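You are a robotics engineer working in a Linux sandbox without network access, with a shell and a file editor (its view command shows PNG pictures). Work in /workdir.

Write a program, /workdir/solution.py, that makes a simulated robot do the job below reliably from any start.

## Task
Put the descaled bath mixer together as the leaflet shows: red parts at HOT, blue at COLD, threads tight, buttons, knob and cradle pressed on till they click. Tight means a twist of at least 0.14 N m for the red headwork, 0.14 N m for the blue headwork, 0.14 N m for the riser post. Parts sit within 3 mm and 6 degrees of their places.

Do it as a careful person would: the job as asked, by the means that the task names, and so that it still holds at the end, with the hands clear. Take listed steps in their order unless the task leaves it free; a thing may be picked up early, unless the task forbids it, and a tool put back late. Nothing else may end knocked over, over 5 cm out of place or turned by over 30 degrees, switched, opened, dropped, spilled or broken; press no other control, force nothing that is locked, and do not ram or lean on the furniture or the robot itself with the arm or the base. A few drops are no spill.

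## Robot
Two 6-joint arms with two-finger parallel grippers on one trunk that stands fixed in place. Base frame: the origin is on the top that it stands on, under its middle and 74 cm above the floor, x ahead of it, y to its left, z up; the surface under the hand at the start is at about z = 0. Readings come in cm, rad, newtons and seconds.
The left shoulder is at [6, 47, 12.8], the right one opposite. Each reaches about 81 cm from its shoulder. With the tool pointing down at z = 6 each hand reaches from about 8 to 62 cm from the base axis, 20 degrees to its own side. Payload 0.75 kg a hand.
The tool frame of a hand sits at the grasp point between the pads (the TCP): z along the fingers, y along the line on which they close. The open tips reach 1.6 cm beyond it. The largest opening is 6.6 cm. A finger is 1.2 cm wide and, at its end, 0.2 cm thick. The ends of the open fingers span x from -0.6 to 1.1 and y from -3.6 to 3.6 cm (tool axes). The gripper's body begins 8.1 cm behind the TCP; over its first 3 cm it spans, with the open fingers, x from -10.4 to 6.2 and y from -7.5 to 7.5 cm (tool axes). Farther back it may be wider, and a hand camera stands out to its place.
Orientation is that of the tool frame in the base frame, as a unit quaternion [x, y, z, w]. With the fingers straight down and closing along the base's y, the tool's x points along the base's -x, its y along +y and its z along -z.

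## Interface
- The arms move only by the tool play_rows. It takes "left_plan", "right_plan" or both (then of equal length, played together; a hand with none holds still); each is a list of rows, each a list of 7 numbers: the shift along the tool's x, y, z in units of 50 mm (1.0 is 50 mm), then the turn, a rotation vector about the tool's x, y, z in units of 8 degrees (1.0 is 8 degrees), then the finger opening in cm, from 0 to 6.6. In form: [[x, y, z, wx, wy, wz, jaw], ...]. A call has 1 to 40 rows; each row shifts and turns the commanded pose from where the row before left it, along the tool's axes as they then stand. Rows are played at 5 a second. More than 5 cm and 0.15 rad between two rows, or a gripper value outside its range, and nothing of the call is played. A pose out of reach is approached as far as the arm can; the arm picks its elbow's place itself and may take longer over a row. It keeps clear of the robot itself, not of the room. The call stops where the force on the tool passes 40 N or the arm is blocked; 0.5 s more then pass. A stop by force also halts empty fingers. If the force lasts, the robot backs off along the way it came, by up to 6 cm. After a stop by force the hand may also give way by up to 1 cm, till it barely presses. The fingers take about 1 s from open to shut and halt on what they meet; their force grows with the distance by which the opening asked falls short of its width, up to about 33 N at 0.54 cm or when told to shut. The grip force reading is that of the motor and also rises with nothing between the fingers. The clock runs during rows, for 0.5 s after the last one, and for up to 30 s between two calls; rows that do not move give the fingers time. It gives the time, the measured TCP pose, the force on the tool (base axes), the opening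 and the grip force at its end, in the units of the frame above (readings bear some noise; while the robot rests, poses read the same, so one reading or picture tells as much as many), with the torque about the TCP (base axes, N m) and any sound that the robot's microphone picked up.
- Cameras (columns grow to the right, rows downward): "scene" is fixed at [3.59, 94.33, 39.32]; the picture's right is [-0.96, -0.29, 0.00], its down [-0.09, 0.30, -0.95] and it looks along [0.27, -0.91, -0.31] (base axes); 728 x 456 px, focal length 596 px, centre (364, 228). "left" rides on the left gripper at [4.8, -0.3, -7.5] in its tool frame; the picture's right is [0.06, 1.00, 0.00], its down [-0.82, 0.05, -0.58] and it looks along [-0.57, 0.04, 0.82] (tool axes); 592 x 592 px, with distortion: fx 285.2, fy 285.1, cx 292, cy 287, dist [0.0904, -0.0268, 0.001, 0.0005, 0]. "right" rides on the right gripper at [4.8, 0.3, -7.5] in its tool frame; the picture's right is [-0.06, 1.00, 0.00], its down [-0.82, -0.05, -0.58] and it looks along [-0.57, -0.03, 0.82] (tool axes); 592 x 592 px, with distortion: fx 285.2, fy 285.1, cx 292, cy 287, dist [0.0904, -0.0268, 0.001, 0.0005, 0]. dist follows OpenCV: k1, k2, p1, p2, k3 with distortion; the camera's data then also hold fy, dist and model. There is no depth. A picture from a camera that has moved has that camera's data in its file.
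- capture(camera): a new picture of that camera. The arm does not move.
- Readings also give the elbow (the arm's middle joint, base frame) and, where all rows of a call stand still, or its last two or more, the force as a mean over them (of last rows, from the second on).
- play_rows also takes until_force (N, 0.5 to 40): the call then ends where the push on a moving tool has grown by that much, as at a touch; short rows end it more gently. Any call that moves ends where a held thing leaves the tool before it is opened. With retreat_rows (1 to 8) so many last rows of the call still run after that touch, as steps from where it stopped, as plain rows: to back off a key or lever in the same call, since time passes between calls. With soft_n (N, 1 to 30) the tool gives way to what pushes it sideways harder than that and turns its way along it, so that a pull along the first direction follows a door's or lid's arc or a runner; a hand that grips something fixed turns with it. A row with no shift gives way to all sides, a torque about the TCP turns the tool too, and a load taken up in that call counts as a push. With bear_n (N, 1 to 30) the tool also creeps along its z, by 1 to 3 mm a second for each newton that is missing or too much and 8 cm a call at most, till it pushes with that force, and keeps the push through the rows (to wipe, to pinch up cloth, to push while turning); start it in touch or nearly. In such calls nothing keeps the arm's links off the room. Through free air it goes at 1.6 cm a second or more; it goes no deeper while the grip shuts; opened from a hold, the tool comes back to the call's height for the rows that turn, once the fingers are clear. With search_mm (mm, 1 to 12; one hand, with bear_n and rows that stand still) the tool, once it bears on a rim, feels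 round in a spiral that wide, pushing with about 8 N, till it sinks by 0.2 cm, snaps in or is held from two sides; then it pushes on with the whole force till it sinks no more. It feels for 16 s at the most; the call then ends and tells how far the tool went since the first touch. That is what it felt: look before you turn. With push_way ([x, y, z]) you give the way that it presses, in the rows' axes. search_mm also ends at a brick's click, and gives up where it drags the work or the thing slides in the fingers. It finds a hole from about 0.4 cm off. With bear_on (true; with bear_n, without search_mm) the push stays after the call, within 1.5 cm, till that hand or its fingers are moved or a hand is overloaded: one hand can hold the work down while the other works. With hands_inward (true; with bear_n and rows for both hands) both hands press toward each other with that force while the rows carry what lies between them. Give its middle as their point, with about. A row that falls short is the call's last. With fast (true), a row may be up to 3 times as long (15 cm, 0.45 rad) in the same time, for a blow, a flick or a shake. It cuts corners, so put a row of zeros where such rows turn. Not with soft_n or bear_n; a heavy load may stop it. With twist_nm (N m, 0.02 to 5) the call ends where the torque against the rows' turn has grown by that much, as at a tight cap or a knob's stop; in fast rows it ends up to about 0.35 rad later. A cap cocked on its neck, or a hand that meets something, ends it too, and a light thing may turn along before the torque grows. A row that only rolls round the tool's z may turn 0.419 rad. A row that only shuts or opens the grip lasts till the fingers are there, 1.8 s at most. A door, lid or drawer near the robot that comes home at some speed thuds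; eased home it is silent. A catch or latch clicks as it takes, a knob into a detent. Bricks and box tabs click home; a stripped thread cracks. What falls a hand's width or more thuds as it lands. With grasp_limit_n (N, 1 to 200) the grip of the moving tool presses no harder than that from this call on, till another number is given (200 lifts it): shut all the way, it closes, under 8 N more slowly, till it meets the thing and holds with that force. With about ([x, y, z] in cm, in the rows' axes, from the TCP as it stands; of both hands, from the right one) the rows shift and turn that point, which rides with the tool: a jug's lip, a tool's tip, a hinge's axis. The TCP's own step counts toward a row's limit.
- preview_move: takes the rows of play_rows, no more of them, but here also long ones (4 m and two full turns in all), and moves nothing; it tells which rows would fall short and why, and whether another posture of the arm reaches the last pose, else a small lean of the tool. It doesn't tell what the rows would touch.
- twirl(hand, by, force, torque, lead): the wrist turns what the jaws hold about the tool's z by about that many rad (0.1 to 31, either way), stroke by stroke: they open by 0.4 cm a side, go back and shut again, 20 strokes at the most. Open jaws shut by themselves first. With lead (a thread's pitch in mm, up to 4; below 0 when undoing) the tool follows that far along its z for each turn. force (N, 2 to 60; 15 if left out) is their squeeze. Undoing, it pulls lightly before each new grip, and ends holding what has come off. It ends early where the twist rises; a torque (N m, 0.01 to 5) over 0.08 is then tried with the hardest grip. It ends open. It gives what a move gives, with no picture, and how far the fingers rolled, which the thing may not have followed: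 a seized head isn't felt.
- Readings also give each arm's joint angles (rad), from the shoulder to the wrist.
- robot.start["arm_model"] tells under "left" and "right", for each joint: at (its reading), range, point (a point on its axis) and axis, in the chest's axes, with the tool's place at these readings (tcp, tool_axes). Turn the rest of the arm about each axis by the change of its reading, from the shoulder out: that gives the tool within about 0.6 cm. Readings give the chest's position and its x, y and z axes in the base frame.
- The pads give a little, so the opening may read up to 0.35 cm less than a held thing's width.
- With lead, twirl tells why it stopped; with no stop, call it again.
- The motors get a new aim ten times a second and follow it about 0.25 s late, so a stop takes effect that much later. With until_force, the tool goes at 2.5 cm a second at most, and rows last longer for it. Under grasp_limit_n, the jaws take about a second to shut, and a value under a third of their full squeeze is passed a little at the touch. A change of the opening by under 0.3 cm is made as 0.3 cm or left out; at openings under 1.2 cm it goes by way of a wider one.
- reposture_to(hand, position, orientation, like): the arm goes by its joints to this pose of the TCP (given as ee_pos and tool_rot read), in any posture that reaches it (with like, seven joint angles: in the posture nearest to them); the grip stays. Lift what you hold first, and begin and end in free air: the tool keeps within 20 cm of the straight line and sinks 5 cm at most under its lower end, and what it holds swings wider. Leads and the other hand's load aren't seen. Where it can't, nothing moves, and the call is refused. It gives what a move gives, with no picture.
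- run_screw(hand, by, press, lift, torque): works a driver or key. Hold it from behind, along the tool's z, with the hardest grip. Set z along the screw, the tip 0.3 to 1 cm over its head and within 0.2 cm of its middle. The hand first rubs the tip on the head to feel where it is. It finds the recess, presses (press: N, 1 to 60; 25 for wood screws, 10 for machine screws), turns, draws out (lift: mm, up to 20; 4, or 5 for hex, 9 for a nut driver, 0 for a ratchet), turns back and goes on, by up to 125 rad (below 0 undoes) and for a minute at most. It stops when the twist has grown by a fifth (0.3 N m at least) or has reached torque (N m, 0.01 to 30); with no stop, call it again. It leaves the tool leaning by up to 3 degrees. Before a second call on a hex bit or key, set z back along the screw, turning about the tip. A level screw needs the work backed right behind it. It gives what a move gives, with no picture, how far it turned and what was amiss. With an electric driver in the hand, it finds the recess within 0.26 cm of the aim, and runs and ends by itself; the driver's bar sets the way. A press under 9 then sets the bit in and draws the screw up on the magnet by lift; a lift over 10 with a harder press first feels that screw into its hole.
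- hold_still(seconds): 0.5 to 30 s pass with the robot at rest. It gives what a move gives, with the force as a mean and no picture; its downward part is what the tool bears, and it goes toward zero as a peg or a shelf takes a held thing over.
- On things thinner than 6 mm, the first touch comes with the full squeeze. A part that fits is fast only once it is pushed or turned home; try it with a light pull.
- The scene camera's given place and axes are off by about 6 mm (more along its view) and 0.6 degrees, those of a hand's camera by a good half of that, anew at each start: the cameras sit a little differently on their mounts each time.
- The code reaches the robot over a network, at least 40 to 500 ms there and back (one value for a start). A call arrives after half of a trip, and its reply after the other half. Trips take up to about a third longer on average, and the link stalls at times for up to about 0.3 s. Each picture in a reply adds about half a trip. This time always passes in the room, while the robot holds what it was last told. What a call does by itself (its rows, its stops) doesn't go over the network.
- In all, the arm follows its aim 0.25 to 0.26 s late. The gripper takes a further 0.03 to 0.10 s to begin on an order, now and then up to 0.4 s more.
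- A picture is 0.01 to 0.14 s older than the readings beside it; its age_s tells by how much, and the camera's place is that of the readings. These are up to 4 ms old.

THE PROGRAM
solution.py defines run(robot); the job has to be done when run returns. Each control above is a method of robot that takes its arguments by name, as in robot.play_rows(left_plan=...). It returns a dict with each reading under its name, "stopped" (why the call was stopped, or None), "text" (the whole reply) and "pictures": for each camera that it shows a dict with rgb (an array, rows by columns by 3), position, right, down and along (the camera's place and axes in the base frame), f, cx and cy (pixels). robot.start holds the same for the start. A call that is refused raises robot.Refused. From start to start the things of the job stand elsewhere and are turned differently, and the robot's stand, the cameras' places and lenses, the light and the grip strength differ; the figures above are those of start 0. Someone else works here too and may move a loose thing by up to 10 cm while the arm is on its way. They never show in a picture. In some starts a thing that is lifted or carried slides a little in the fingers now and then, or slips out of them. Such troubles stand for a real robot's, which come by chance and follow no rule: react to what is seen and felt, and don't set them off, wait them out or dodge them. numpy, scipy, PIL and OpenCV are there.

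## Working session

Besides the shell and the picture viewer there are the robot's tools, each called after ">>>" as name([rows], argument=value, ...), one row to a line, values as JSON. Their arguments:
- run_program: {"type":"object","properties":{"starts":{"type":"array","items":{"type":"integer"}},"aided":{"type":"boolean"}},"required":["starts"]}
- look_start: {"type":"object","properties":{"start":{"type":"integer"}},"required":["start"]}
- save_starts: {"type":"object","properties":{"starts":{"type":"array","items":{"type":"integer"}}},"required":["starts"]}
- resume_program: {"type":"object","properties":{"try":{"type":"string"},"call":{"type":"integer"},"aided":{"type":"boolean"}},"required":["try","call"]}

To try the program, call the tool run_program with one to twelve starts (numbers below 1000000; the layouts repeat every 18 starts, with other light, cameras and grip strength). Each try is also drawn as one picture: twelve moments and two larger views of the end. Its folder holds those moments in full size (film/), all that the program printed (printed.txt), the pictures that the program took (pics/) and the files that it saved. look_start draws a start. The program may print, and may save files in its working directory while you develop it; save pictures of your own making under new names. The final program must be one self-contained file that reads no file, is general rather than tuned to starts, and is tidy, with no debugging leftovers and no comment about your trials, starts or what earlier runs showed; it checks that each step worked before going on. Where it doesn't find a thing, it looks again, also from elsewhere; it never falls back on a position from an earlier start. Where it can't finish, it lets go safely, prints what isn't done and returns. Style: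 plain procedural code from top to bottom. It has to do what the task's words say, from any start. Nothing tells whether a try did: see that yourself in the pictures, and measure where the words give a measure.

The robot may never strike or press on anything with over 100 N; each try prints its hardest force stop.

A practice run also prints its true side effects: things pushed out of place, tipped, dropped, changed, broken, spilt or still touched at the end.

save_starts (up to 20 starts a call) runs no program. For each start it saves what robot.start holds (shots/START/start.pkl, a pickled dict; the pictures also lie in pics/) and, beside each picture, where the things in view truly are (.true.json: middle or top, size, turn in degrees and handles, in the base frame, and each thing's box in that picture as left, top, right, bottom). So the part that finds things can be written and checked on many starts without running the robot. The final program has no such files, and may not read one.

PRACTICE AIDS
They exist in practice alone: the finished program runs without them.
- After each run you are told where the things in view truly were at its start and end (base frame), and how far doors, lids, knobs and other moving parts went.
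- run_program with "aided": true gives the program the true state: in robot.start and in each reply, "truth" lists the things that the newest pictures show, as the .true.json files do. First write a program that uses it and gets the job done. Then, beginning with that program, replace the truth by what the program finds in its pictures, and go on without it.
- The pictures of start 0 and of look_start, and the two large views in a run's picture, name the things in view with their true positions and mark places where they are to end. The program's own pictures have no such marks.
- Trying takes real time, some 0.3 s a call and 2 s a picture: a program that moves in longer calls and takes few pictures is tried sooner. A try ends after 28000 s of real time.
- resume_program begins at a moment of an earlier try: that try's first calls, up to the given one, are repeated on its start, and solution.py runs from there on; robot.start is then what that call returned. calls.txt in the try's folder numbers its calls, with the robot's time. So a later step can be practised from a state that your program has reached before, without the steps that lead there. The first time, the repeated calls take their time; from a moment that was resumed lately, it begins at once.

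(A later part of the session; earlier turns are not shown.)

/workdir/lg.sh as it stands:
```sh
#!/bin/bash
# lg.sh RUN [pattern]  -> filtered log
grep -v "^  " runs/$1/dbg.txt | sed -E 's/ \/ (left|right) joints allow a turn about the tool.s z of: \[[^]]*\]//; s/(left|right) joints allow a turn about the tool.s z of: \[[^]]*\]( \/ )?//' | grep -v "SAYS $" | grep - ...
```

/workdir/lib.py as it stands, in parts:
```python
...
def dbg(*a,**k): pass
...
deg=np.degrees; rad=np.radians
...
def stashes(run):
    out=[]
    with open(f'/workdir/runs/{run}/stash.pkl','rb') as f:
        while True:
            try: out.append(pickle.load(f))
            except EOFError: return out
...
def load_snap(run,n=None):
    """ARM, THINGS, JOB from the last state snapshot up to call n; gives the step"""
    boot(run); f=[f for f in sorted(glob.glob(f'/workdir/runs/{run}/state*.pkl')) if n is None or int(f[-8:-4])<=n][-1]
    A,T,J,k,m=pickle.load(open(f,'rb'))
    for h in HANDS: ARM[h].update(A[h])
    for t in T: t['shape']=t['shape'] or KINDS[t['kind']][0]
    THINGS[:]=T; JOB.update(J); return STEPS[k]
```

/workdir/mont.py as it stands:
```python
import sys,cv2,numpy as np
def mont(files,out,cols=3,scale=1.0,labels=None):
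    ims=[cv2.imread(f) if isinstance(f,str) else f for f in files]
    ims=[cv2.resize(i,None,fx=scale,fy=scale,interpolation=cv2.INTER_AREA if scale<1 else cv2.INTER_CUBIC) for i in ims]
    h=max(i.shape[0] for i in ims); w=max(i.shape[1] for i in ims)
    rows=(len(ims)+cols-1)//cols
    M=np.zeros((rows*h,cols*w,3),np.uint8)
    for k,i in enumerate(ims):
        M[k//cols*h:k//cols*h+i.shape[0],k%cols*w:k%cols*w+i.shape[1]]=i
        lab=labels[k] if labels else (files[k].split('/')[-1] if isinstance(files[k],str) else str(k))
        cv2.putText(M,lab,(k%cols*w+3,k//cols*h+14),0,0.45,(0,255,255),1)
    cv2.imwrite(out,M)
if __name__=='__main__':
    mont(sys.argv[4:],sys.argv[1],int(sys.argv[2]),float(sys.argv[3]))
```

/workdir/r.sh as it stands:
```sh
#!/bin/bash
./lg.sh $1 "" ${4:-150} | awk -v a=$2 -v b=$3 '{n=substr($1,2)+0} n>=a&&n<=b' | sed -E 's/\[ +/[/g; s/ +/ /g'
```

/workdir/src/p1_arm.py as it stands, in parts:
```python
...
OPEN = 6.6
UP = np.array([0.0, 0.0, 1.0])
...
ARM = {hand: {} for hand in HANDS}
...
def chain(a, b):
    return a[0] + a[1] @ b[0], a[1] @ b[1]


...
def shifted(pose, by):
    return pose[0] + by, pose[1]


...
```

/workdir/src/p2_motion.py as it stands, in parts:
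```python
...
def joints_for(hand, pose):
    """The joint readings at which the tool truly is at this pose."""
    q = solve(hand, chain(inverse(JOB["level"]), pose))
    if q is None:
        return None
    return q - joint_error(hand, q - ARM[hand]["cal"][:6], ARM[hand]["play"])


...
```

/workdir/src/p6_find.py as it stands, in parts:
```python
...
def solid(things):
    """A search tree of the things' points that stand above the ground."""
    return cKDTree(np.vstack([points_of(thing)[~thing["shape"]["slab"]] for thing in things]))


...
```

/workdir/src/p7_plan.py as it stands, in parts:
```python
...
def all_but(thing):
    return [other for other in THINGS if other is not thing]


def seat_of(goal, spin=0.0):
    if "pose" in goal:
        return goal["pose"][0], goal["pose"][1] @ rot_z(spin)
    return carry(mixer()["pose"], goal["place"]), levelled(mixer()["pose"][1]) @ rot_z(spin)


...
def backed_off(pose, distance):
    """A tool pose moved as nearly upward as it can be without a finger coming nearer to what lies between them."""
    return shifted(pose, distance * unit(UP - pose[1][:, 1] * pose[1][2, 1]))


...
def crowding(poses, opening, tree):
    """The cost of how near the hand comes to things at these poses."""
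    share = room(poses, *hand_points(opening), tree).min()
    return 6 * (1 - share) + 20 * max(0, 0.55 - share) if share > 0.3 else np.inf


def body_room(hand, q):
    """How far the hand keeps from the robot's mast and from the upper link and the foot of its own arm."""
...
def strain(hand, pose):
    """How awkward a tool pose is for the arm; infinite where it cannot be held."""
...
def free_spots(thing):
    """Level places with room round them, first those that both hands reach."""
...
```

View /workdir/v/a.png

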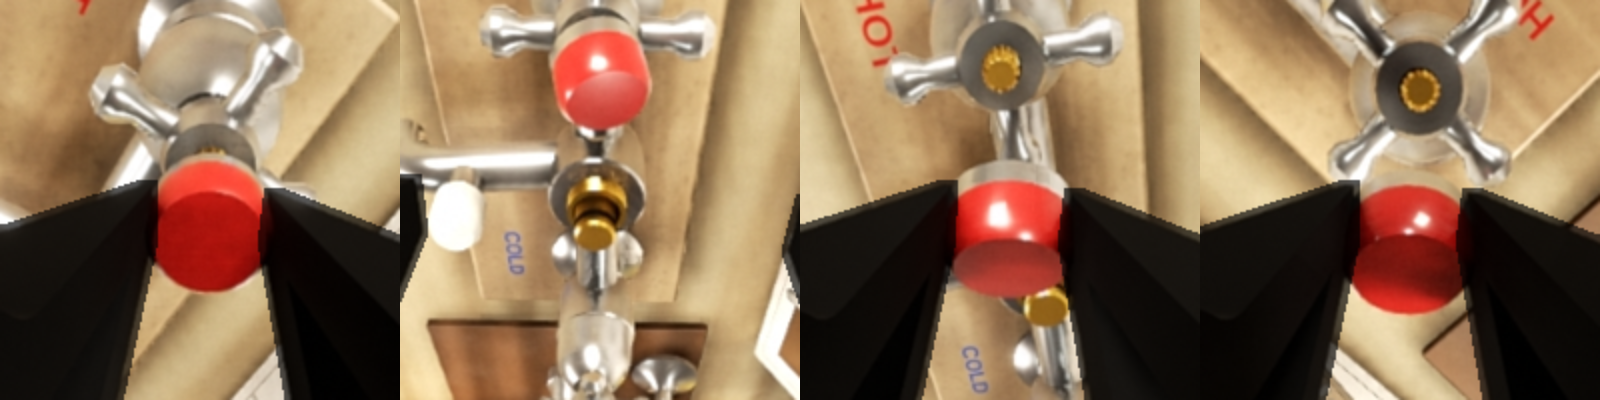

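```bash
cd /workdir && cat > t_b2.py <<'E'
from lib import *
run='015_start116'
for n in (596,598):
    goal=load_snap(run,n); arm=ARM['right']; print(n,goal['kind'],arm['held'] and arm['held']['kind'],arm['q'])
    o=dict(arm['plan'],grip=arm['grip']); tree=solid(all_but(arm['held']))
    at=chain(seat_of(goal,0),o['grip']); poses=[at,shifted(at,(goal['clear']+.9)*UP)]
    print(at[0],at[1],[strain('right',p) for p in poses],[joints_for('right',p) for p in poses],arm['low'],arm['high'],crowding(poses,3.2,tree),crowding([backed_off(at,3.5)],OPEN,tree), [body_room('right',joints_for('right',p)) for p in poses])
    print(free_spots(arm['held']))
E
python3 t_b2.py; ls runs/015_start116/state05[89]*; cat t_plan.py | head -60
```

```text
596 handset handset [ 0.9   0.07  2.06 -0.56  1.04 -0.06]
[27.19  6.48 21.57] [[ 0.93 -0.25  0.26]
 [-0.32 -0.9   0.28]
 [ 0.17 -0.35 -0.92]] [np.float64(0.22311298914025104), np.float64(0.8655485857631161)] [array([ 1.24,  0.55,  0.85, -0.14,  1.37, -1.51]), array([ 1.24,  0.6 ,  0.66, -0.14,  1.52, -1.53])] [-3.05 -1.82  0.03 -3.05 -1.83 -3.05] [3.05 1.22 3.11 3.05 2.2  3.05] 0.6179211319839393 0.0 [np.float64(19.236556675260147), np.float64(20.345329411045117)]
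[]
598 handset handset [ 1.29  0.59  0.61 -0.17  1.59 -1.51]
[27.37  6.51 21.5 ] [[ 0.94 -0.26  0.22]
 [-0.31 -0.92  0.25]
 [ 0.14 -0.3  -0.94]] [np.float64(0.5521540584072765), inf] [array([ 1.23,  0.61,  0.75, -0.1 ,  1.46, -1.54]), array([ 1.23,  0.69,  0.49, -0.1 ,  1.64, -1.56])] [-3.05 -1.82  0.03 -3.05 -1.83 -3.05] [3.05 1.22 3.11 3.05 2.2  3.05] 1.152086295412431 0.0 [np.float64(19.78771814575167), np.float64(20.894108677556044)]
[]
runs/015_start116/state0589.pkl
runs/015_start116/state0596.pkl
runs/015_start116/state0598.pkl
runs/015_start116/state0599.pkl
"""offline planner test: t_plan.py SEED N...   (SEED 0 = as found; else loose parts scattered)"""
from bench import *
import lib
def world(s,seed=0):
    boot(RUNS[s]); T,JOB['level'],cal=pickle.load(open(f'runs/{RUNS[s]}/found.pkl','rb')); THINGS[:]=dress(T); JOB['tried']=[]
    foot = joined(lathe([(10.5, 0, BLACK), (9, 7, BLACK), (5, 8, BLACK), (5, 17, BLACK), (0, 17)], ORIGIN, circle(48), 1))
    THINGS.extend({"kind": "arm", "shape": foot, "pose": (ARM[hand]["shoulder"] * vec(1, 1, 0), EYE)} for hand in HANDS)
    for h in HANDS: ARM[h].update(cal=cal[h],q=solve(h,(vec(22,46*np.sign(ARM[h]['shoulder'][1]),24),DOWN)),held=None,opening=6.6)
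    for t in THINGS: set_on_ground(t)
    if seed:
        rng=np.random.default_rng(seed*100+s)
        for t in THINGS:
            if t['kind'].split()[-1] in HOLDS and t['kind'] not in('handset',) and rng.random()<0.5:
                tr=solid(all_but(t)); old=t['pose']
                for _ in range(30):
                    tl=[x for x in KINDS[t['kind']][2] if 80<x<110]; tilt=tl[0] if tl and (rng.random()<0.3 or old[1][2,2]<0.5) else 0
                    R=rot_z(rng.uniform(0,6.28))@rot_x(rad(tilt)); p=middle_of(dict(t,pose=old))*vec(1,1,0)+np.r_[rng.uniform(-7,7,2),0]; p[2]=ground_height(p)
                    t['pose']=(p+resting_origin(t['shape'],R),R); P=points_of(t)
                    if tr.query(P)[0].min()>1.2 and (P[:,2]-ground_height(P)).min()>-0.05: break
                    t['pose']=old
def plan_all(show=3):
    out=[]
    for step in STEPS:
        for it in range(4):
            t1=time.time(); p=plan_fetch([t for t in THINGS if t['kind']==step['kind']],step)
            txt='%s %.1f'%(step['kind'].replace('headwork','hw').replace('button','bt'),p['cost'])
            if p['cost']<np.inf: txt+=' t%d %s%d/%d'%(deg(angle(p['thing']['pose'][1][:,2],UP)),p['hand'][0],p['key'][2],p['key'][0])+('n' if p['spare']<1 else '')
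            if time.time()-t1>15: txt+=' (%.0fs)'%(time.time()-t1)
            if p['cost']==np.inf: thing=[t for t in THINGS if t['kind']==step['kind']][0]; out.append(txt+' at %s t%d'%(middle_of(thing).round(),deg(angle(thing['pose'][1][:,2],UP)))); break
            thing=p['thing']
            if 'place' in p['goal']:
                if p['cost']>show or it: out.append(txt)
                break
            thing['pose']=seat_of(p['goal'],p['spin']); tl=deg(angle(thing['pose'][1][:,2],UP)); out.append(txt+' RELAY %s t%d'%(thing['kind'] if thing['kind']!=step['kind'] else '',round(tl)))
            if 1<tl<79:
                R=levelled(thing['pose'][1]) if tl<tipping_tilt(thing['shape']) else rot(unit(np.cross(UP,thing['pose'][1][:,2]))*rad(KINDS[thing['kind']][2][1]-tl))@thing['pose'][1]
                c=middle_of(thing)*vec(1,1,0); thing['pose']=(c+ground_height(c)*UP+resting_origin(thing['shape'],R),R)
        thing['pose']=seat_of(step)
        if step['how']=='screw':
            q=screwing_plan(thing,step)
            if q['cost']>2: out.append('scr %.1f %.1f'%(q['cost'],q.get('stroke',0)))
        fix_to_mixer(thing,step)
    return ' | '.join(out)
if __name__=='__main__':
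  for s in map(int,sys.argv[2:]):
    world(s,int(sys.argv[1])); t0=time.time(); o=plan_all(); print(s,'%.0fs'%(time.time()-t0),o,flush=True)
```

```bash
cd /workdir && for s in 108 109 110 111 113 114 117 118 119; do echo == $s; ./lg.sh 015_start$s "SETBACK|TURN|relay|AGAIN|FOUND|missing \['|stopped|travel" 150 | grep -v "stopped.*twist\|torque"; done; for s in 112 115 116; do echo == $s; ./lg.sh 015_start$s "SETBACK|TURN|relay|AGAIN|FOUND|missing \['|stopped|travel" 150 | grep -v "stopped.*twist\|torque" | head -12; done
```

```text
== 108
[38 66s] missing ['handle', 'handle']
[98 244s] SETBACK the jumper is not where it was
[106 257s] AGAIN jumper 4 [-0.42  0.3  -1.16] [0.22 0.26 4.  ]
[106 257s] FOUND jumper [30.55 39.76  2.6 ] 0.688 0.74
[142 322s] PLAN red headwork 4.67 red headwork relay left (0, 0.35, -100) [26.41 43.39  1.36]
[165 399s] AGAIN red headwork 4 [-0.18 -0.22  0.12] [0.71 1.   4.  ]
[165 399s] FOUND red headwork [13.79 -0.46  1.56] 89.3 0.707
[343 744s] PLAN handle 1.93 handle relay right (0, 0, 0) [ 21.32 -32.21   1.8 ]
[367 797s] AGAIN handle 4 [0.2  0.4  0.04] [0.62 1.   4.  ]
[367 797s] FOUND handle [14.18  0.4   1.08] 0.565 0.617
[455 949s] SETBACK something is in the fingers' way
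[541 1060s] SETBACK the riser does not go onto its seat
[598 1121s] SETBACK the riser does not go onto its seat
[700 1269s] PLAN cradle 1.94 cradle relay right (0, 0, 0) [ 31.48 -31.41   3.03]
[724 1323s] AGAIN cradle 4 [ 0.2   0.45 -0.22] [0.63 1.   4.  ]
[724 1323s] FOUND cradle [14.35  0.48  2.18] 0.495 0.631
== 109
[38 67s] missing ['handle', 'handle']
[114 267s] PLAN jumper 5.31 jumper relay left (2, 0.35, 60) [12.21 27.62  0.94]
[138 344s] AGAIN jumper 4 [ 0.05  0.54 -0.58] [0.62 1.   4.  ]
[138 344s] FOUND jumper [13.86  0.66  1.64] 1.4 0.742
[334 709s] PLAN handle 1.96 handle relay right (0, 0, 0) [ 28.95 -21.33   1.8 ]
[358 765s] AGAIN handle 4 [-0.04 -0.32  0.18] [0.63 1.   4.  ]
[358 765s] FOUND handle [13.96 -0.29  1.23] 2.28 0.627
[365 778s] stopped stopped in row 5 (left hand): the held thing left the tool; the commanded pose is now the measured one
[365 778s] SETBACK stopped in row 5 (left hand): the held thing left the tool; the commanded pose is now the measured one
[375 802s] AGAIN handle 4 [-0.02  0.25 -1.29] [0.27 0.67 4.  ]
[375 802s] FOUND handle [15.28  1.76  1.08] 0.158 0.598
[419 875s] TURN handle 0.602 3.62
[670 1307s] AGAIN handset 4 [ 0.08 -0.17 -0.06] [0.66 1.   4.  ]
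[670 1307s] FOUND handset [32.89  3.44 19.62] 6.13 0.661
== 110
[38 66s] missing ['handle', 'handle']
[122 277s] PLAN jumper 5.61 jumper relay left (2, 0.35, 60) [10.42 22.73  0.95]
[147 353s] AGAIN jumper 4 [-0.01 -0.22 -0.27] [0.64 1.   4.  ]
[147 353s] FOUND jumper [14.03 -0.4   1.63] 0.527 0.768
[587 1111s] AGAIN handset 4 [-0.15  0.11 -0.02] [0.61 0.87 4.  ]
[587 1111s] FOUND handset [27.11 -3.48 19.74] 6.93 0.529
== 111
[38 66s] missing ['handle', 'handle']
[100 239s] travel left 1.83
[107 258s] travel left 2.52
[364 694s] SETBACK the part has moved in the fingers
[382 734s] AGAIN handle 4 [-0.05 -0.04  0.16] [0.6 1.  4. ]
[382 734s] FOUND handle [13.98  0.02  1.17] 0.851 0.603
[442 813s] travel left 1.5
[611 1117s] TURN cradle 1.7 5.07
== 113
[38 76s] missing ['handle', 'handle']
[314 690s] PLAN handle 1.92 handle relay right (0, 0, 0) [ 24.83 -21.35   1.8 ]
[338 749s] AGAIN handle 4 [0.02 0.29 0.  ] [0.64 1.   4.  ]
[338 749s] FOUND handle [14.13  0.37  1.07] 3.23 0.637
[362 794s] SETBACK the handle is not where it was
[370 811s] AGAIN handle 4 [-0.39  0.63  0.14] [0.15 0.23 4.  ]
[370 811s] FOUND handle [ 15.06 -25.47   1.15] 0.426 0.643
[596 1264s] AGAIN handset 4 [-0.04 -0.01  0.06] [0.65 0.73 4.  ]
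[596 1264s] FOUND handset [36.35  2.31 19.8 ] 5.84 0.472
== 114
[38 69s] missing ['handle', 'handle']
[113 268s] PLAN jumper 10.3 jumper relay left (2, 0.35, -80) [22.41 39.27  0.95]
[136 340s] AGAIN jumper 4 [-0.28  0.04 -0.73] [0.67 1.   4.  ]
[136 340s] FOUND jumper [19.34 10.08  1.66] 0.442 0.76
== 117
[38 80s] missing ['handle', 'handle']
[143 365s] travel left 1.76
[323 740s] PLAN handle 1.92 handle relay right (0, 0, 0) [ 24.03 -21.49   1.8 ]
[348 805s] AGAIN handle 4 [-0.08 -0.06 -0.09] [0.64 1.   4.  ]
[348 805s] FOUND handle [13.92  0.1   1.06] 0.493 0.639
[453 983s] SETBACK the knob does not go onto its seat
[504 1052s] SETBACK the knob does not go onto its seat
[553 1119s] SETBACK the knob does not go onto its seat
[605 1191s] SETBACK the knob does not go onto its seat
[652 1268s] SETBACK the red button is not where it was
[660 1285s] AGAIN red button 4 [ 0.01  0.54 -0.84] [0.23 0.2  4.  ]
[660 1285s] FOUND red button [26.99 24.94  1.63] 8.1 0.612
== 118
[38 69s] missing ['handle', 'handle']
[114 267s] PLAN jumper 14.4 jumper relay left (3, 0.35, -70) [ 9.27 33.44  0.97]
[139 337s] AGAIN jumper 4 [ 0.13 -0.08  0.1 ] [0.66 1.   4.  ]
[139 337s] FOUND jumper [14.28 -0.47  1.12] 98.4 0.664
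[139 337s] PLAN jumper 4.42 jumper relay right (0, 0.35, -80) [14.28 -0.47  0.93]
[164 421s] AGAIN jumper 4 [ 0.06 -0.44 -0.48] [0.61 1.   4.  ]
[164 421s] FOUND jumper [14.01 -0.5   1.71] 0.72 0.749
[315 719s] SETBACK the shroud is not where it was
[323 733s] AGAIN shroud 4 [-0.18 -0.25  0.13] [0.11 0.2  4.  ]
[323 733s] FOUND shroud [17.52 35.76  2.5 ] 0.801 0.706
[363 801s] PLAN handle 1.93 handle relay right (0, 0, 0) [ 29.14 -32.23   1.8 ]
[388 860s] AGAIN handle 4 [0.02 0.05 0.11] [0.63 1.   4.  ]
[388 860s] FOUND handle [14.19  0.26  1.18] 0.231 0.627
== 119
[38 66s] missing ['handle', 'handle']
[358 703s] AGAIN handle 4 [-0.14 -0.12 -0.36] [0.61 1.   4.  ]
[358 703s] FOUND handle [28.92  9.5  12.58] 0.249 0.607
== 112
[38 82s] missing ['handle', 'handle']
[304 730s] PLAN handle 1.94 handle relay right (0, 0, 0) [ 36.01 -35.29   1.8 ]
[328 796s] AGAIN handle 4 [-0.17 -0.07  0.25] [0.66 1.   4.  ]
[328 796s] FOUND handle [13.92 -0.    1.26] 1.26 0.658
[420 982s] AGAIN red button 4 [ 0.12 -0.16 -0.17] [0.52 1.   4.  ]
[420 982s] FOUND red button [33.55 11.69 14.49] 15.1 0.522
[476 1068s] SETBACK the red button does not go onto its seat
[526 1142s] SETBACK the red button does not go onto its seat
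[578 1218s] SETBACK the red button does not go onto its seat
[625 1287s] SETBACK the red button does not go onto its seat
[671 1352s] SETBACK the red button does not go onto its seat
[720 1416s] SETBACK the red button does not go onto its seat
== 115
[38 69s] missing ['handle', 'handle']
[308 645s] PLAN handle 1.99 handle relay right (0, 0, 0) [ 34.49 -35.25   1.8 ]
[332 702s] AGAIN handle 4 [-0.04  0.14  0.25] [0.61 1.   4.  ]
[332 702s] FOUND handle [13.91  0.2   1.24] 1.93 0.607
[560 1112s] TURN cradle 5.71 3.87
[572 1131s] TURN cradle 7.19 4.12
[583 1144s] TURN cradle 8.8 3.62
[594 1157s] TURN cradle 9.31 3.72
[598 1170s] SETBACK something is in the fingers' way
[600 1173s] TURN cradle 9.43 3.62
[605 1189s] SETBACK something is in the fingers' way
[607 1192s] TURN cradle 9.8 3.52
== 116
[38 66s] missing ['handle', 'handle']
[339 673s] SETBACK the part has moved in the fingers
[357 708s] AGAIN handle 4 [-0.01  0.01 -0.  ] [0.62 1.   4.  ]
[357 708s] FOUND handle [14.09 -1.78  1.13] 0.981 0.623
[426 827s] AGAIN handle 4 [ 0.01 -0.05 -0.12] [0.62 1.   4.  ]
[426 827s] FOUND handle [19.57  8.86 12.51] 0.606 0.618
[531 1008s] PLAN cradle 1.23 cradle relay right (0, 0, 0) [ 26.7  -28.82   3.03]
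[554 1053s] AGAIN cradle 4 [-0.02 -0.07  0.  ] [0.63 1.   4.  ]
[554 1053s] FOUND cradle [14.11 -4.08  2.39] 0.173 0.632
[598 1135s] SETBACK the part has moved in the fingers
[599 1136s] SETBACK there is no way to set the handset down
[600 1138s] SETBACK there is no way to set the handset down
```

```bash
cd /workdir && for r in runs/013* runs/014*; do grep "TRUE seated handset" $r/dbg.txt | cut -c1-110; done; for s in 108 109 110 111 113 114 117 118 119; do echo == $s; ./lg.sh 015_start$s "." 150 | awk '/PLAN handset/{f=1} f' | grep -E "PLAN|held|seat\?|bring -|AGAIN|opening" ; done
```

```text
[667 1162s] TRUE seated handset [ 0.3   0.08 20.86] tilt 4 yaw -1 mixer [32.4, -0.7, 4.6] -126
[541 1206s] TRUE seated handset [ 0.36 -0.02 20.86] tilt 1 yaw 0 mixer [30.9, 1.8, 4.6] -80
[562 1027s] TRUE seated handset [ 0.22 -0.02 20.86] tilt 1 yaw 0 mixer [24.8, 1.2, 4.6] -165
[677 1499s] TRUE seated handset [ 0.44  0.03 20.86] tilt 2 yaw 0 mixer [30.6, 3.4, 4.6] -75
[631 1176s] TRUE seated handset [ 0.3  -0.02 20.86] tilt 7 yaw 0 mixer [27.7, 4.5, 4.6] -16
[649 1210s] TRUE seated handset [ 0.3  -0.02 20.86] tilt 3 yaw 0 mixer [27.7, 4.5, 4.6] -16
[345 637s] TRUE seated handset [ 0.48  0.   20.86] tilt 1 yaw 0 mixer [25.8, 0.7, 4.6] -90
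[385 695s] TRUE seated handset [ 0.62  0.02 20.86] tilt 1 yaw 0 mixer [33.7, 4.1, 4.6] -94
[375 765s] TRUE seated handset [ 0.47  0.12 20.86] tilt 8 yaw 0 mixer [35.4, 1.7, 4.6] 105
[389 764s] TRUE seated handset [ 0.51  0.12 20.86] tilt 9 yaw 0 mixer [32.9, 1.3, 4.6] -94
[395 792s] TRUE seated handset [ 0.28  0.04 20.86] tilt 4 yaw 0 mixer [29.9, 2.5, 4.6] -85
[462 962s] TRUE seated handset [ 0.37  0.09 20.86] tilt 7 yaw -1 mixer [30.1, -3.9, 4.6] -173
[489 1022s] TRUE seated handset [ 0.27  0.1  20.86] tilt 1 yaw 0 mixer [30.1, -3.9, 4.6] -173
== 108
[757 1371s] PLAN handset 1.79 handset direct right (0, 0, 60) [ 40.05 -27.05   3.24]
[763 1388s] opening 2.11
[766 1395s] held [-1.65  0.05 -1.09  0.08  0.11  0.21] [0.61 1.   1.  ]
[768 1396s] held [ 0.59  0.02 -0.58  0.08 -0.2  -0.06] [0.7 1.  1. ]
[772 1402s] bring -0.30 [ 1.33 -0.34  3.6 ] [6.6 7.9 2.5]
[776 1406s] seat? [ 0.04 -0.08  0.09] [ 0.52 -0.05]
== 109
[643 1252s] PLAN handset 1.4 handset direct right (0, 0, 60) [ 43.64 -25.97   3.28]
[648 1265s] opening 2.11
[651 1271s] held [-0.74  0.06 -0.16 -0.4  -0.61  0.39] [0.61 1.   1.  ]
[653 1273s] held [ 0.48 -0.02 -0.44 -0.63  0.05  0.31] [0.64 1.   1.  ]
[657 1278s] bring -0.30 [-0.34  0.58  3.54] [4. 7. 2.]
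[661 1282s] seat? [-0.08 -0.09  0.05] [ 5.92 -0.74]
[670 1307s] AGAIN handset 4 [ 0.08 -0.17 -0.06] [0.66 1.   4.  ]
[670 1307s] seat? [ 0.01 -0.1  -0.02] [ 6.13 -0.35]
[670 1307s] PLAN handset 0.828 handset direct left (0, 0, -110) [32.89  3.44 19.62]
[677 1333s] opening 2.11
[680 1337s] held [ 0.96  0.01  0.74  0.23 -0.47 -0.4 ] [0.63 0.65 1.  ]
[682 1339s] held [ 0.05 -0.03  0.01  0.28 -0.11 -0.09] [0.66 0.65 1.  ]
[686 1345s] bring -0.30 [-0.54  0.18  3.93] [ 4.3 -6.7  2.4]
[690 1349s] seat? [-0.02  0.01  0.05] [1.47 0.32]
== 110
[560 1057s] PLAN handset 0.455 handset direct right (0, 0, -90) [ 45.59 -29.92   3.24]
[566 1074s] opening 2.11
[569 1084s] held [ 1.   -0.05 -1.27  1.55  0.49  0.14] [0.58 0.76 1.  ]
[571 1086s] held [ 0.16  0.   -0.55 -2.47  0.18  0.04] [0.58 0.72 1.  ]
[575 1091s] bring -0.30 [ 0.38 -0.29  4.88] [2.6 7.1 2.5]
[579 1095s] seat? [-0.02  0.02  0.09] [ 7.14 -0.16]
[587 1111s] AGAIN handset 4 [-0.15  0.11 -0.02] [0.61 0.87 4.  ]
[587 1111s] seat? [-0.03  0.14  0.01] [ 6.93 -0.05]
[587 1111s] PLAN handset 0.7 handset direct right (0, 0, 100) [27.11 -3.48 19.74]
[594 1140s] opening 2.09
[597 1144s] held [ 2.52 -0.03 -1.4  -1.25  0.97 -0.25] [0.59 1.   1.  ]
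[599 1146s] held [ 0.69  0.02 -0.48 -0.09  0.07  0.02] [0.59 1.   1.  ]
[603 1151s] bring -0.30 [-0.8  -0.41  5.64] [ 1.4 -0.9 14.2]
[607 1156s] seat? [-0.15  0.11  0.2 ] [ 1.59 -0.2 ]
== 111
[636 1159s] PLAN handset 0.88 handset direct right (0, 0, -110) [ 47.49 -27.1    3.25]
[642 1174s] opening 2.12
[645 1184s] held [ 9.26  0.32  4.63 -0.83 14.64 -0.26] [0.5 1.  1. ]
[647 1186s] held [-2.64  0.04 -1.58  0.12 -4.23  0.46] [0.47 0.91 1.  ]
[652 1193s] bring -0.30 [0.38 1.59 4.56] [3.4 3.6 1. ]
[656 1197s] seat? [ 0.24 -0.02  0.12] [2.01 2.62]
== 113
[568 1204s] PLAN handset 1.19 handset direct right (0, 0, 60) [ 38.87 -30.03   3.24]
[573 1218s] opening 2.09
[576 1225s] held [-0.67  0.04 -1.26 -0.28  0.14  0.36] [0.65 1.   1.  ]
[578 1227s] held [-0.11  0.02 -0.28 -0.4  -0.09  0.22] [0.59 1.   1.  ]
[583 1235s] bring -0.30 [-0.56  1.05  2.96] [ 0.8  0.8 10.7]
[587 1240s] seat? [ 0.09 -0.    0.04] [4.95 0.4 ]
[596 1264s] AGAIN handset 4 [-0.04 -0.01  0.06] [0.65 0.73 4.  ]
[596 1264s] seat? [ 0.15 -0.02  0.  ] [5.84 0.63]
[596 1264s] PLAN handset 1.21 handset direct left (0, 0, -110) [36.35  2.31 19.8 ]
[602 1291s] opening 2.12
[605 1295s] held [ 0.21 -0.03 -0.09 -0.22 -0.82  0.32] [0.66 0.77 1.  ]
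[607 1298s] held [ 0.19 -0.   -0.16 -0.81  0.38  0.21] [0.66 0.65 1.  ]
[611 1305s] bring -0.30 [0.5  0.51 3.6 ] [-0.8  1.1  9.3]
[615 1310s] seat? [-0.03  0.    0.07] [1.27 0.7 ]
== 114
[571 1095s] PLAN handset 0.484 handset direct right (0, 0, 90) [ 38.11 -32.76   3.24]
[576 1106s] opening 2.11
[579 1112s] held [-1.51 -0.02 -0.32  1.03  2.21  0.26] [0.64 1.   1.  ]
[581 1114s] held [-0.42 -0.03  0.07 -0.27  0.35 -0.17] [0.67 1.   1.  ]
[586 1121s] bring -0.30 [0.48 0.29 3.94] [ 0.6 -0.9  8.8]
[590 1125s] seat? [0.11 0.01 0.02] [ 1.51 -0.03]
== 117
[838 1649s] PLAN handset 1.18 handset direct right (0, 0, 60) [ 39.92 -27.77   3.25]
[846 1672s] opening 2.13
[849 1678s] held [-0.89  0.02 -0.05 -1.13 -2.16  0.59] [0.7 1.  1. ]
[851 1681s] held [-0.12 -0.02 -0.07 -0.34  0.28  0.21] [0.73 1.   1.  ]
[855 1688s] bring -0.30 [-0.39  0.33  3.88] [5.7 7.6 2.6]
[859 1693s] seat? [0.15 0.07 0.05] [ 3.82 -0.09]
== 118
[609 1245s] PLAN handset 1.51 handset direct right (0, 0, 60) [ 44.21 -25.99   3.23]
[616 1264s] opening 2.13
[619 1270s] held [ 0.4   0.02 -0.56  0.16 -0.43 -0.02] [0.69 1.   1.  ]
[621 1272s] held [ 0.48  0.   -0.51  0.15 -0.28  0.01] [0.69 1.   1.  ]
[625 1278s] bring -0.30 [0.1  0.23 5.74] [5.3 6.1 1.6]
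[629 1282s] seat? [-0.11 -0.04  0.22] [1.99 0.09]
== 119
[570 1061s] PLAN handset 0.953 handset direct right (0, 0, 70) [ 36.7  -29.98   3.27]
[576 1074s] opening 2.1
[579 1080s] held [-1.59  0.03  0.41 -1.11  0.92  0.55] [0.63 0.92 1.  ]
[581 1082s] held [-0.94 -0.01  0.52 -0.54  0.32  0.18] [0.64 0.96 1.  ]
[585 1088s] bring -0.30 [0.96 0.35 3.14] [3.4 6.6 1.2]
[589 1092s] seat? [-0.09  0.06  0.04] [ 3.17 -0.23]
```

```bash
cd /workdir && for r in runs/013* runs/014*; do grep -q "TRUE seated handset" $r/dbg.txt && echo $r && awk '/PLAN handset/{f=1} f' $r/dbg.txt | grep -E "PLAN|TRUE|seat\?|part handset" | cut -c1-110; done; cat m_exp.py | tail -30
```

```text
runs/013_start16
[641 1121s] PLAN handset 0.835 handset direct right (0, 0, 70) [ 47.71 -26.4    3.24]
[643 1130s] part handset [-1.95  0.04  0.82 -0.29 -2.19 -0.75] [0.72 1.   1.  ]
[643 1130s] TRUE take handset [13.4  26.29  4.46] tilt 7 yaw 47 mixer [32.4, -0.7, 4.6] -126
[648 1137s] PLAN handset 2.26 handset direct right (0, 0, 70) [ 47.6  -26.4    3.25]
[650 1139s] part handset [-0.2  -1.57  0.18  0.38  1.6  -0.1 ] [0.72 1.   1.  ]
[650 1139s] TRUE take handset [13.4  26.29  4.46] tilt 7 yaw 47 mixer [32.4, -0.7, 4.6] -126
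[667 1162s] TRUE seated handset [ 0.3   0.08 20.86] tilt 4 yaw -1 mixer [32.4, -0.7, 4.6] -126
[667 1162s] part handset [ 0.33  0.63 -0.35 -0.44 -0.67 -0.61] [0.72 1.   1.  ]
[667 1162s] seat? [-0.07 -0.01 -0.03] [ 0.8  -0.37]
runs/013_start19
[522 1164s] PLAN handset 1.27 handset direct right (0, 0, -60) [ 43.75 -25.99   3.27]
[525 1178s] part handset [ 0.07 -0.25 -0.05  0.14  0.21 -0.1 ] [0.63 1.   1.  ]
[525 1178s] TRUE take handset [31.4   5.58  4.46] tilt 7 yaw 1 mixer [30.9, 1.8, 4.6] -80
[541 1206s] TRUE seated handset [ 0.36 -0.02 20.86] tilt 1 yaw 0 mixer [30.9, 1.8, 4.6] -80
[541 1206s] part handset [-0.4   0.12 -1.07  0.1  -0.19 -0.07] [0.64 1.   1.  ]
[541 1206s] seat? [-0.02 -0.04 -0.11] [0.21 0.34]
runs/013_start24
[543 992s] PLAN handset 0.585 handset direct right (0, 0, -90) [ 38.15 -32.78   3.26]
[545 999s] part handset [-0.43 -1.02  1.15  1.07 -2.27 -0.22] [0.63 1.   1.  ]
[545 999s] TRUE take handset [-1.75 33.95  4.46] tilt 6 yaw 75 mixer [24.8, 1.2, 4.6] -165
[562 1027s] TRUE seated handset [ 0.22 -0.02 20.86] tilt 1 yaw 0 mixer [24.8, 1.2, 4.6] -165
[562 1027s] part handset [ 0.41  0.34  0.25  0.08 -0.89 -0.03] [0.64 1.   1.  ]
[562 1027s] seat? [-0.05 -0.02  0.03] [ 0.89 -0.07]
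runs/013_start28
[658 1459s] PLAN handset 1.52 handset direct right (0, 0, 60) [ 44.17 -25.98   3.24]
[661 1473s] part handset [-1.22  2.15  0.99 -1.44 -2.41 -0.81] [0.69 1.   1.  ]
[661 1473s] TRUE take handset [33.78  3.52  4.46] tilt 6 yaw -8 mixer [30.6, 3.4, 4.6] -75
[677 1499s] TRUE seated handset [ 0.44  0.03 20.86] tilt 2 yaw 0 mixer [30.6, 3.4, 4.6] -75
[677 1499s] part handset [-0.36  0.32  0.54 -0.58 -3.23 -0.36] [0.71 1.   1.  ]
[677 1499s] seat? [-0.04 -0.03  0.05] [3.3  0.38]
runs/013_start44
[612 1141s] PLAN handset 2.36 handset direct right (0, 0, 100) [ 35.65 -25.24   3.24]
[615 1152s] part handset [-0.82 -0.54  0.32  0.1  -0.12  0.26] [0.72 1.   1.  ]
[615 1152s] TRUE take handset [ 17.02 -28.93   4.46] tilt 6 yaw -84 mixer [27.7, 4.5, 4.6] -16
[631 1176s] TRUE seated handset [ 0.3  -0.02 20.86] tilt 7 yaw 0 mixer [27.7, 4.5, 4.6] -16
[631 1176s] part handset [ 0.18  0.52 -0.99 -5.44  2.22  0.18] [0.7 1.  1. ]
[631 1176s] seat? [ 0.    0.05 -0.1 ] [5.9  0.09]
[631 1176s] PLAN handset 0.376 handset direct left (0, 0, -90) [26.78  7.58 19.78]
[634 1190s] part handset [-0.56 -0.06 -0.07 -1.24  0.14 -0.35] [0.68 1.   1.  ]
[634 1190s] TRUE take handset [ 0.3  -0.02 20.86] tilt 7 yaw 0 mixer [27.7, 4.5, 4.6] -16
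[649 1210s] TRUE seated handset [ 0.3  -0.02 20.86] tilt 3 yaw 0 mixer [27.7, 4.5, 4.6] -16
[649 1210s] part handset [ 0.22 -0.02 -0.41 -2.85  1.25  0.02] [0.68 1.   1.  ]
[649 1210s] seat? [ 0.02  0.   -0.04] [ 3.13 -0.11]
runs/014_start29
[325 588s] PLAN handset 0.954 handset direct right (0, 0, 70) [ 36.77 -29.91   3.26]
[328 613s] part handset [-0.67 -1.99  0.52 -0.22 -0.5  -0.21] [0.68 1.   1.  ]
[328 613s] TRUE take handset [32.38  7.4   4.46] tilt 7 yaw -6 mixer [25.8, 0.7, 4.6] -90
[345 637s] TRUE seated handset [ 0.48  0.   20.86] tilt 1 yaw 0 mixer [25.8, 0.7, 4.6] -90
[345 637s] part handset [-0.21 -0.38  0.72 -1.07 -0.51 -0.02] [0.72 1.   1.  ]
[345 637s] seat? [ 0.04 -0.02  0.07] [1.19 0.24]
runs/014_start36
[365 659s] PLAN handset 1.7 handset direct right (0, 0, 60) [ 40.06 -27.07   3.23]
[368 673s] part handset [-2.2   0.46  1.43 -0.67 -0.64 -0.75] [0.68 1.   1.  ]
[368 673s] TRUE take handset [32.05  5.03  4.46] tilt 6 yaw 0 mixer [33.7, 4.1, 4.6] -94
[385 695s] TRUE seated handset [ 0.62  0.02 20.86] tilt 1 yaw 0 mixer [33.7, 4.1, 4.6] -94
[385 695s] part handset [-0.39 -0.32  1.57 -1.17  1.25  0.04] [0.72 1.   1.  ]
[385 695s] seat? [ 0.04 -0.04  0.16] [1.72 0.41]
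runs/014_start39
[355 723s] PLAN handset 0.882 handset direct right (0, 0, -110) [ 47.56 -27.14   3.25]
[358 736s] part handset [-2.99 -1.08  1.5   0.41  2.29 -0.91] [0.7 1.  1. ]
[358 736s] TRUE take handset [-29.33  -6.39   4.46] tilt 7 yaw 175 mixer [35.4, 1.7, 4.6] 105
[375 765s] TRUE seated handset [ 0.47  0.12 20.86] tilt 8 yaw 0 mixer [35.4, 1.7, 4.6] 105
[375 765s] part handset [ 0.22 -0.19  2.04 -1.01  1.27 -0.2 ] [0.65 0.73 1.  ]
[375 765s] seat? [-0.02 -0.02  0.2 ] [1.63 0.02]
runs/014_start41
[371 732s] PLAN handset 1.18 handset direct right (0, 0, 60) [ 38.94 -30.02   3.25]
[373 741s] part handset [-1.49  1.08  1.26 -1.57  1.54 -0.49] [0.59 1.   1.  ]
[373 741s] TRUE take handset [32.45  4.96  4.46] tilt 7 yaw -1 mixer [32.9, 1.3, 4.6] -94
[389 764s] TRUE seated handset [ 0.51  0.12 20.86] tilt 9 yaw 0 mixer [32.9, 1.3, 4.6] -94
[389 764s] part handset [-0.64 -2.1  -0.06 -0.44 -0.27 -0.21] [0.65 1.   1.  ]
[389 764s] seat? [ 0.21 -0.05 -0.01] [ 0.52 -0.2 ]
runs/014_start45
[376 754s] PLAN handset 1.19 handset direct right (0, 0, 60) [ 39.96 -27.82   3.25]
[379 768s] part handset [-0.01  1.46  0.92 -0.34 -0.56 -0.44] [0.64 1.   1.  ]
[379 768s] TRUE take handset [32.79  5.63  4.46] tilt 6 yaw 0 mixer [29.9, 2.5, 4.6] -85
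[395 792s] TRUE seated handset [ 0.28  0.04 20.86] tilt 4 yaw 0 mixer [29.9, 2.5, 4.6] -85
[395 792s] part handset [ 0.51  0.07  0.34  0.7   1.71 -0.16] [0.7 1.  1. ]
[395 792s] seat? [-0.    0.05  0.03] [ 1.86 -0.19]
runs/014_start48
[444 927s] PLAN handset 0.426 handset direct right (0, 0, 90) [ 44.94 -32.3    3.26]
[446 936s] part handset [-0.08 -1.17  1.76  0.06 -0.13 -0.35] [0.7 1.  1. ]
[446 936s] TRUE take handset [-10.41  28.01   4.46] tilt 6 yaw 92 mixer [30.1, -3.9, 4.6] -173
[462 962s] TRUE seated handset [ 0.37  0.09 20.86] tilt 7 yaw -1 mixer [30.1, -3.9, 4.6] -173
[462 962s] part handset [-2.08  0.59  1.37 -4.08 -0.87 -0.44] [0.64 1.   1.  ]
[462 962s] seat? [ 0.2  -0.08  0.14] [ 4.19 -0.78]
[470 979s] seat? [ 0.17 -0.13  0.01] [ 7.25 -0.31]
[470 979s] PLAN handset 0.614 handset direct right (0, 0, -80) [31.36 -5.52 19.72]
[472 996s] part handset [-0.41  0.66 -0.32  0.85  0.14 -0.08] [0.64 1.   1.  ]
[472 996s] TRUE take handset [ 0.37  0.09 20.86] tilt 7 yaw -1 mixer [30.1, -3.9, 4.6] -173
[489 1022s] TRUE seated handset [ 0.27  0.1  20.86] tilt 1 yaw 0 mixer [30.1, -3.9, 4.6] -173
[489 1022s] part handset [ 0.16 -0.07  0.66 -0.22 -0.38  0.  ] [0.62 1.   1.  ]
[489 1022s] seat? [-0.02  0.01  0.07] [0.44 0.03]
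        if t['kind'] in KINDS and t['kind']!='mixer': t['shape']=None
    for h in HANDS:
        if A[h]['held']: A[h]['held']=ids[id(A[h]['held'])]
        if 'plan' in A[h]: A[h]['plan']={k:(True if k=='thing' else v) for k,v in A[h]['plan'].items()}
    pickle.dump((A,T,{k:v for k,v in JOB.items() if k not in('robot','cloud')},[s is goal for s in STEPS].index(True),LAST.get('m')),open('state%04d.pkl'%LAST['n'],'wb'))
def resume(todo):
    A,T,J,k,m=pickle.load(open(RESUME,'rb'))
    for h in HANDS: ARM[h].update(A[h])
    for t in T: t['shape']=t['shape'] or KINDS[t['kind']][0]
    THINGS[:]=T; JOB.update(J)
    if 'fitted' not in J:
        k+=2*(k>=12); JOB['fitted']={tuple(g['place']):(g['kind'],(g['place']-THREAD_DEPTH*(g['how']=='screw')*UP,EYE)) for g in STEPS[:k]}
    del todo[:k]
    if m: LAST['m']=m
    return True
S=int(os.getcwd().split('start')[-1])
STEPS[:]=[STEPS[k] for k in ((3,5,7,10,11,14,15,16) if S%2 else (4,6,8,12,13,14,15,16))]
_ool=out_of_line; OFF=[0.0]; SEEN=set()
def out_of_line(thing,goal): return _ool(thing,goal)+OFF[0]
_mf=make_fast
def make_fast(thing,goal):
    key=id(goal)
    if key not in SEEN and (goal['kind']=='cradle' or goal is STEPS[4]):
        SEEN.add(key); OFF[0]=(0.7 if goal['kind']=='cradle' else 0.25)*(1 if S%3 else -1); R=thing['pose'][1]
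        try: turn_into_line(thing,goal)
        finally: OFF[0]=0
        dbg('EXP upset')
        if goal['kind']=='cradle': thing['pose']=thing['pose'][0],R; thing['lost']=True
        return False
    return _mf(thing,goal)
```

```bash
cd /workdir && ./r.sh 014_start41 371 390 150; cd runs; ls 014_start41/im03[78]* 014_start39/im03[67]*; cd ..; python3 mont.py v/a.png 3 0.8 runs/014_start41/im0373* runs/014_start41/im038[1-9]* runs/014_start39/im0358* runs/014_start39/im036[6-9]* runs/014_start39/im037*
```

```text
[371 732s] TRUE seated cradle [-0.06 0. 17.7 ] tilt 0 yaw 0 mixer [32.9, 1.3, 4.6] -94
[371 732s] mixer [-0.09 -0.11 -0.03 0.05 -0. -0.1 ] 0.546
[371 732s] part cradle [-0.9 -0.68 -0.43 -1.32 1.42 0.82] [0.52 1. 1. ]
[371 732s] seat? [0.08 -0.08 -0.04] [1.95 0.49]
[371 732s] DONE 7 None
[371 732s] PLAN handset 1.18 handset direct right (0, 0, 60) [38.94 -30.02 3.25]
[373 741s] part handset [-1.49 1.08 1.26 -1.57 1.54 -0.49] [0.59 1. 1. ]
[373 741s] TRUE take handset [32.45 4.96 4.46] tilt 7 yaw -1 mixer [32.9, 1.3, 4.6] -94
[375 744s] at part [-0.11 0.38 1.08] [-0.4 -0.8 2.1]
[376 746s] opening 2.11
[379 752s] held [-1.14 -0.03 -0.57 -0.33 -1.02 0.08] [0.61 1. 1. ]
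[380 754s] bring 3.40 [0.22 0.5 -2.44] [6.2 6.1 1.4]
[381 754s] held [-0.15 0. -0.03 0.16 -0.01 -0.06] [0.54 1. 1. ]
[381 754s] mixer [0.43 0.37 0.07 0.02 -0.08 0.11] 0.569
[382 756s] bring 1.45 [-0.19 0.32 -0.35] [4.9 7.5 0.7]
[383 757s] bring 0.65 [0.27 0.98 1.05] [4.6 6.2 1.1]
[384 759s] bring 0.18 [-0.12 0.51 -0.67] [4.5 6.6 0.2]
[385 760s] bring -0.30 [-0.27 0.17 3.64] [4.7 6.1 0.9]
[389 764s] TRUE seated handset [0.51 0.12 20.86] tilt 9 yaw 0 mixer [32.9, 1.3, 4.6] -94
[389 764s] mixer [-0.55 -0.06 0.11 -0.11 -0.09 0.09] 0.559
[389 764s] part handset [-0.64 -2.1 -0.06 -0.44 -0.27 -0.21] [0.65 1. 1. ]
[389 764s] seat? [0.21 -0.05 -0.01] [0.52 -0.2 ]
[389 764s] DONE 8 None
[390 771s] END wall 1838 cpu 90
014_start39/im0364_r.png
014_start39/im0366_r.png
014_start39/im0375_r.png
014_start41/im0371_r.png
014_start41/im0373_r.png
014_start41/im0379_r.png
014_start41/im0381_r.png
014_start41/im0389_r.png
```

View /workdir/v/a.png

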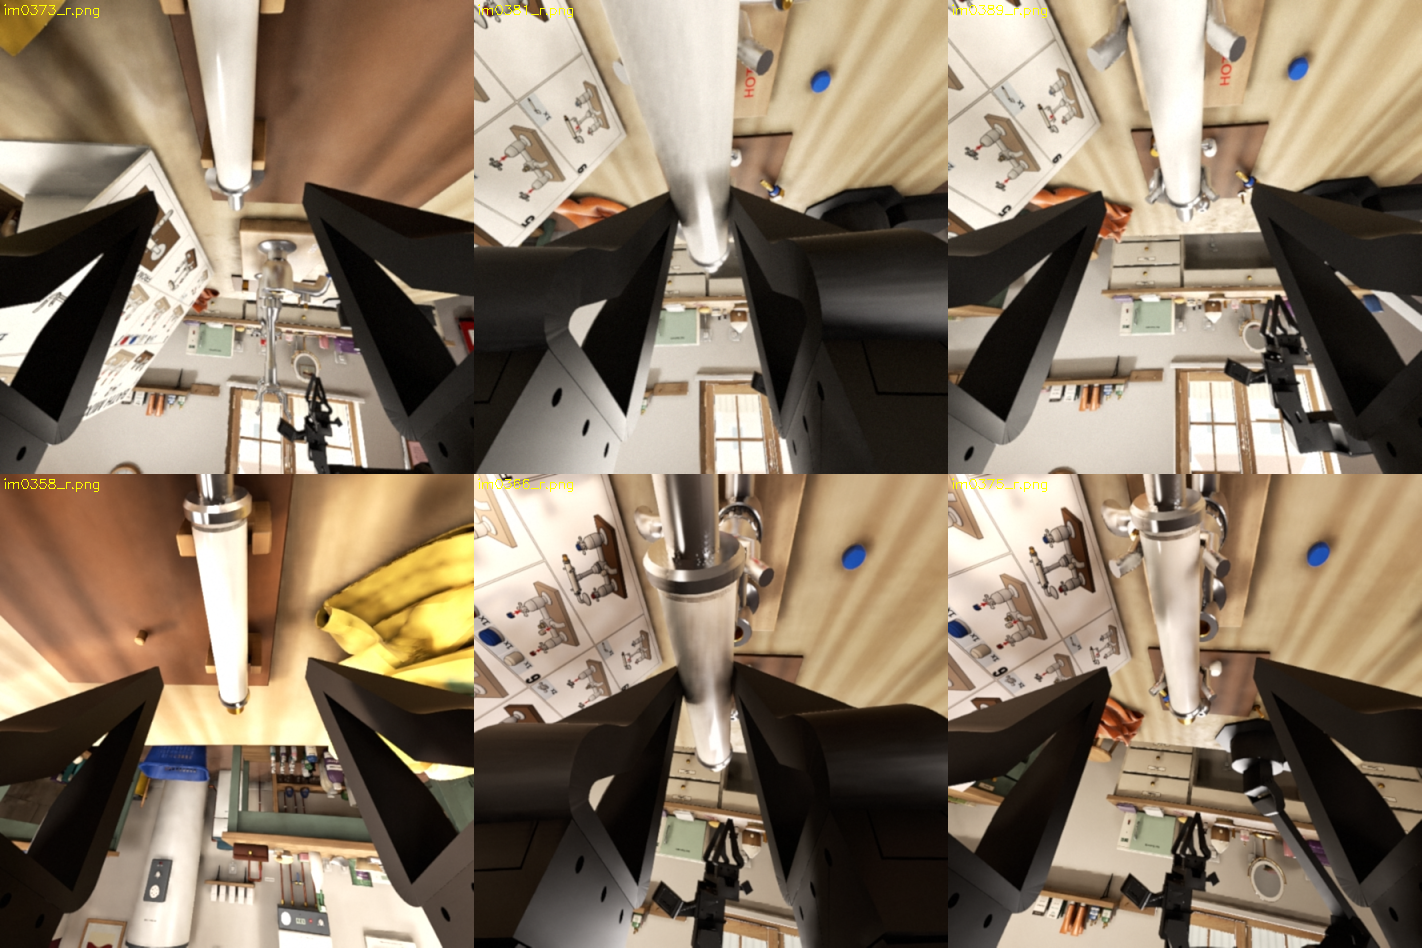

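```bash
cd /workdir && cat > t_b3.py <<'E'
from lib import *
import re
for r in sorted(glob.glob('runs/01[345]_*')):
    run=r[5:]; L=open(r+'/dbg.txt').read(); m=re.search(r'\[(\d+) \S+ PLAN handset',L)
    if not m: continue
    n=int(m.group(1)); out=[]
    for k,kind,d in stashes(run):
        if k>n:
            P=[p for a,p in d['things'] if a=='handset'][0]; up=P[1].T@UP; out.append('%d roll %.1f pitch %.1f z%.2f'%(k,deg(up[1]),deg(up[0]),P[0][2]))
            if len(out)==2: break
    t=re.findall(r'TRUE seated handset .*?\] tilt (\d+)',L); s=re.findall(r'seat\? .*?\] \[ *(\S+)',L[m.start():])
    print(run,out,t,s)
E
python3 t_b3.py
```

```text
013_start16 ['643 roll 5.8 pitch -0.2 z4.41', '650 roll 7.8 pitch 0.6 z4.49'] ['4'] ['0.8']
013_start19 ['525 roll 7.1 pitch -0.1 z4.48', '532 roll 7.0 pitch -0.2 z4.47'] ['1'] ['0.21']
013_start24 ['545 roll 5.7 pitch 0.2 z4.46', '552 roll 8.0 pitch -0.9 z4.57'] ['1'] ['0.89']
013_start28 ['661 roll 5.6 pitch 0.0 z4.43', '667 roll 7.8 pitch 1.7 z4.53'] ['2'] ['3.3']
013_start44 ['615 roll 5.8 pitch -0.0 z4.44', '621 roll 5.9 pitch -0.1 z4.47'] ['7', '3'] ['5.9', '3.13']
014_start29 ['328 roll 7.1 pitch -0.2 z4.46', '335 roll 7.6 pitch -0.0 z4.51'] ['1'] ['1.19']
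014_start36 ['368 roll 5.5 pitch -0.1 z4.40', '375 roll 6.2 pitch 0.5 z4.54'] ['1'] ['1.72']
014_start39 ['358 roll 5.7 pitch 0.0 z4.44', '364 roll 3.5 pitch -0.8 z4.59'] ['8'] ['1.63']
014_start41 ['373 roll 5.6 pitch 0.1 z4.44', '379 roll 4.2 pitch 1.8 z4.57'] ['9'] ['0.52']
014_start45 ['379 roll 6.0 pitch 0.1 z4.45', '385 roll 6.5 pitch 0.4 z4.54'] ['4'] ['1.86']
014_start48 ['446 roll 6.1 pitch 0.1 z4.46', '452 roll 6.2 pitch 0.0 z4.63'] ['7', '1'] ['4.19', '7.25', '0.44']
015_start108 ['760 roll 5.4 pitch 0.1 z4.43', '766 roll 6.1 pitch -0.0 z4.55'] [] ['0.52']
015_start109 ['645 roll 7.1 pitch 0.0 z4.49', '651 roll 7.3 pitch 0.4 z4.53'] [] ['5.92', '6.13', '1.47']
015_start110 ['563 roll 5.7 pitch -0.1 z4.42', '569 roll 5.5 pitch 0.1 z4.51'] [] ['7.14', '6.93', '1.59']
015_start111 ['639 roll 5.8 pitch 0.1 z4.44', '645 roll 4.2 pitch -1.0 z4.57'] [] ['2.01']
015_start113 ['570 roll 5.7 pitch -0.1 z4.41', '576 roll 4.8 pitch 2.3 z4.52'] [] ['4.95', '5.84', '1.27']
015_start114 ['573 roll 5.7 pitch -0.0 z4.43', '579 roll 6.4 pitch -0.2 z4.51'] [] ['1.51']
015_start116 ['592 roll 5.8 pitch 0.0 z4.44', '598 roll 6.4 pitch -0.2 z4.51'] [] []
015_start117 ['841 roll 5.9 pitch 0.0 z4.44', '849 roll 4.1 pitch 2.3 z4.52'] [] ['3.82']
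015_start118 ['612 roll 5.4 pitch -0.0 z4.42', '619 roll 6.8 pitch -0.3 z4.56'] [] ['1.99']
015_start119 ['572 roll 7.2 pitch -0.0 z4.48', '579 roll 7.4 pitch 0.1 z4.51'] [] ['3.17']
```

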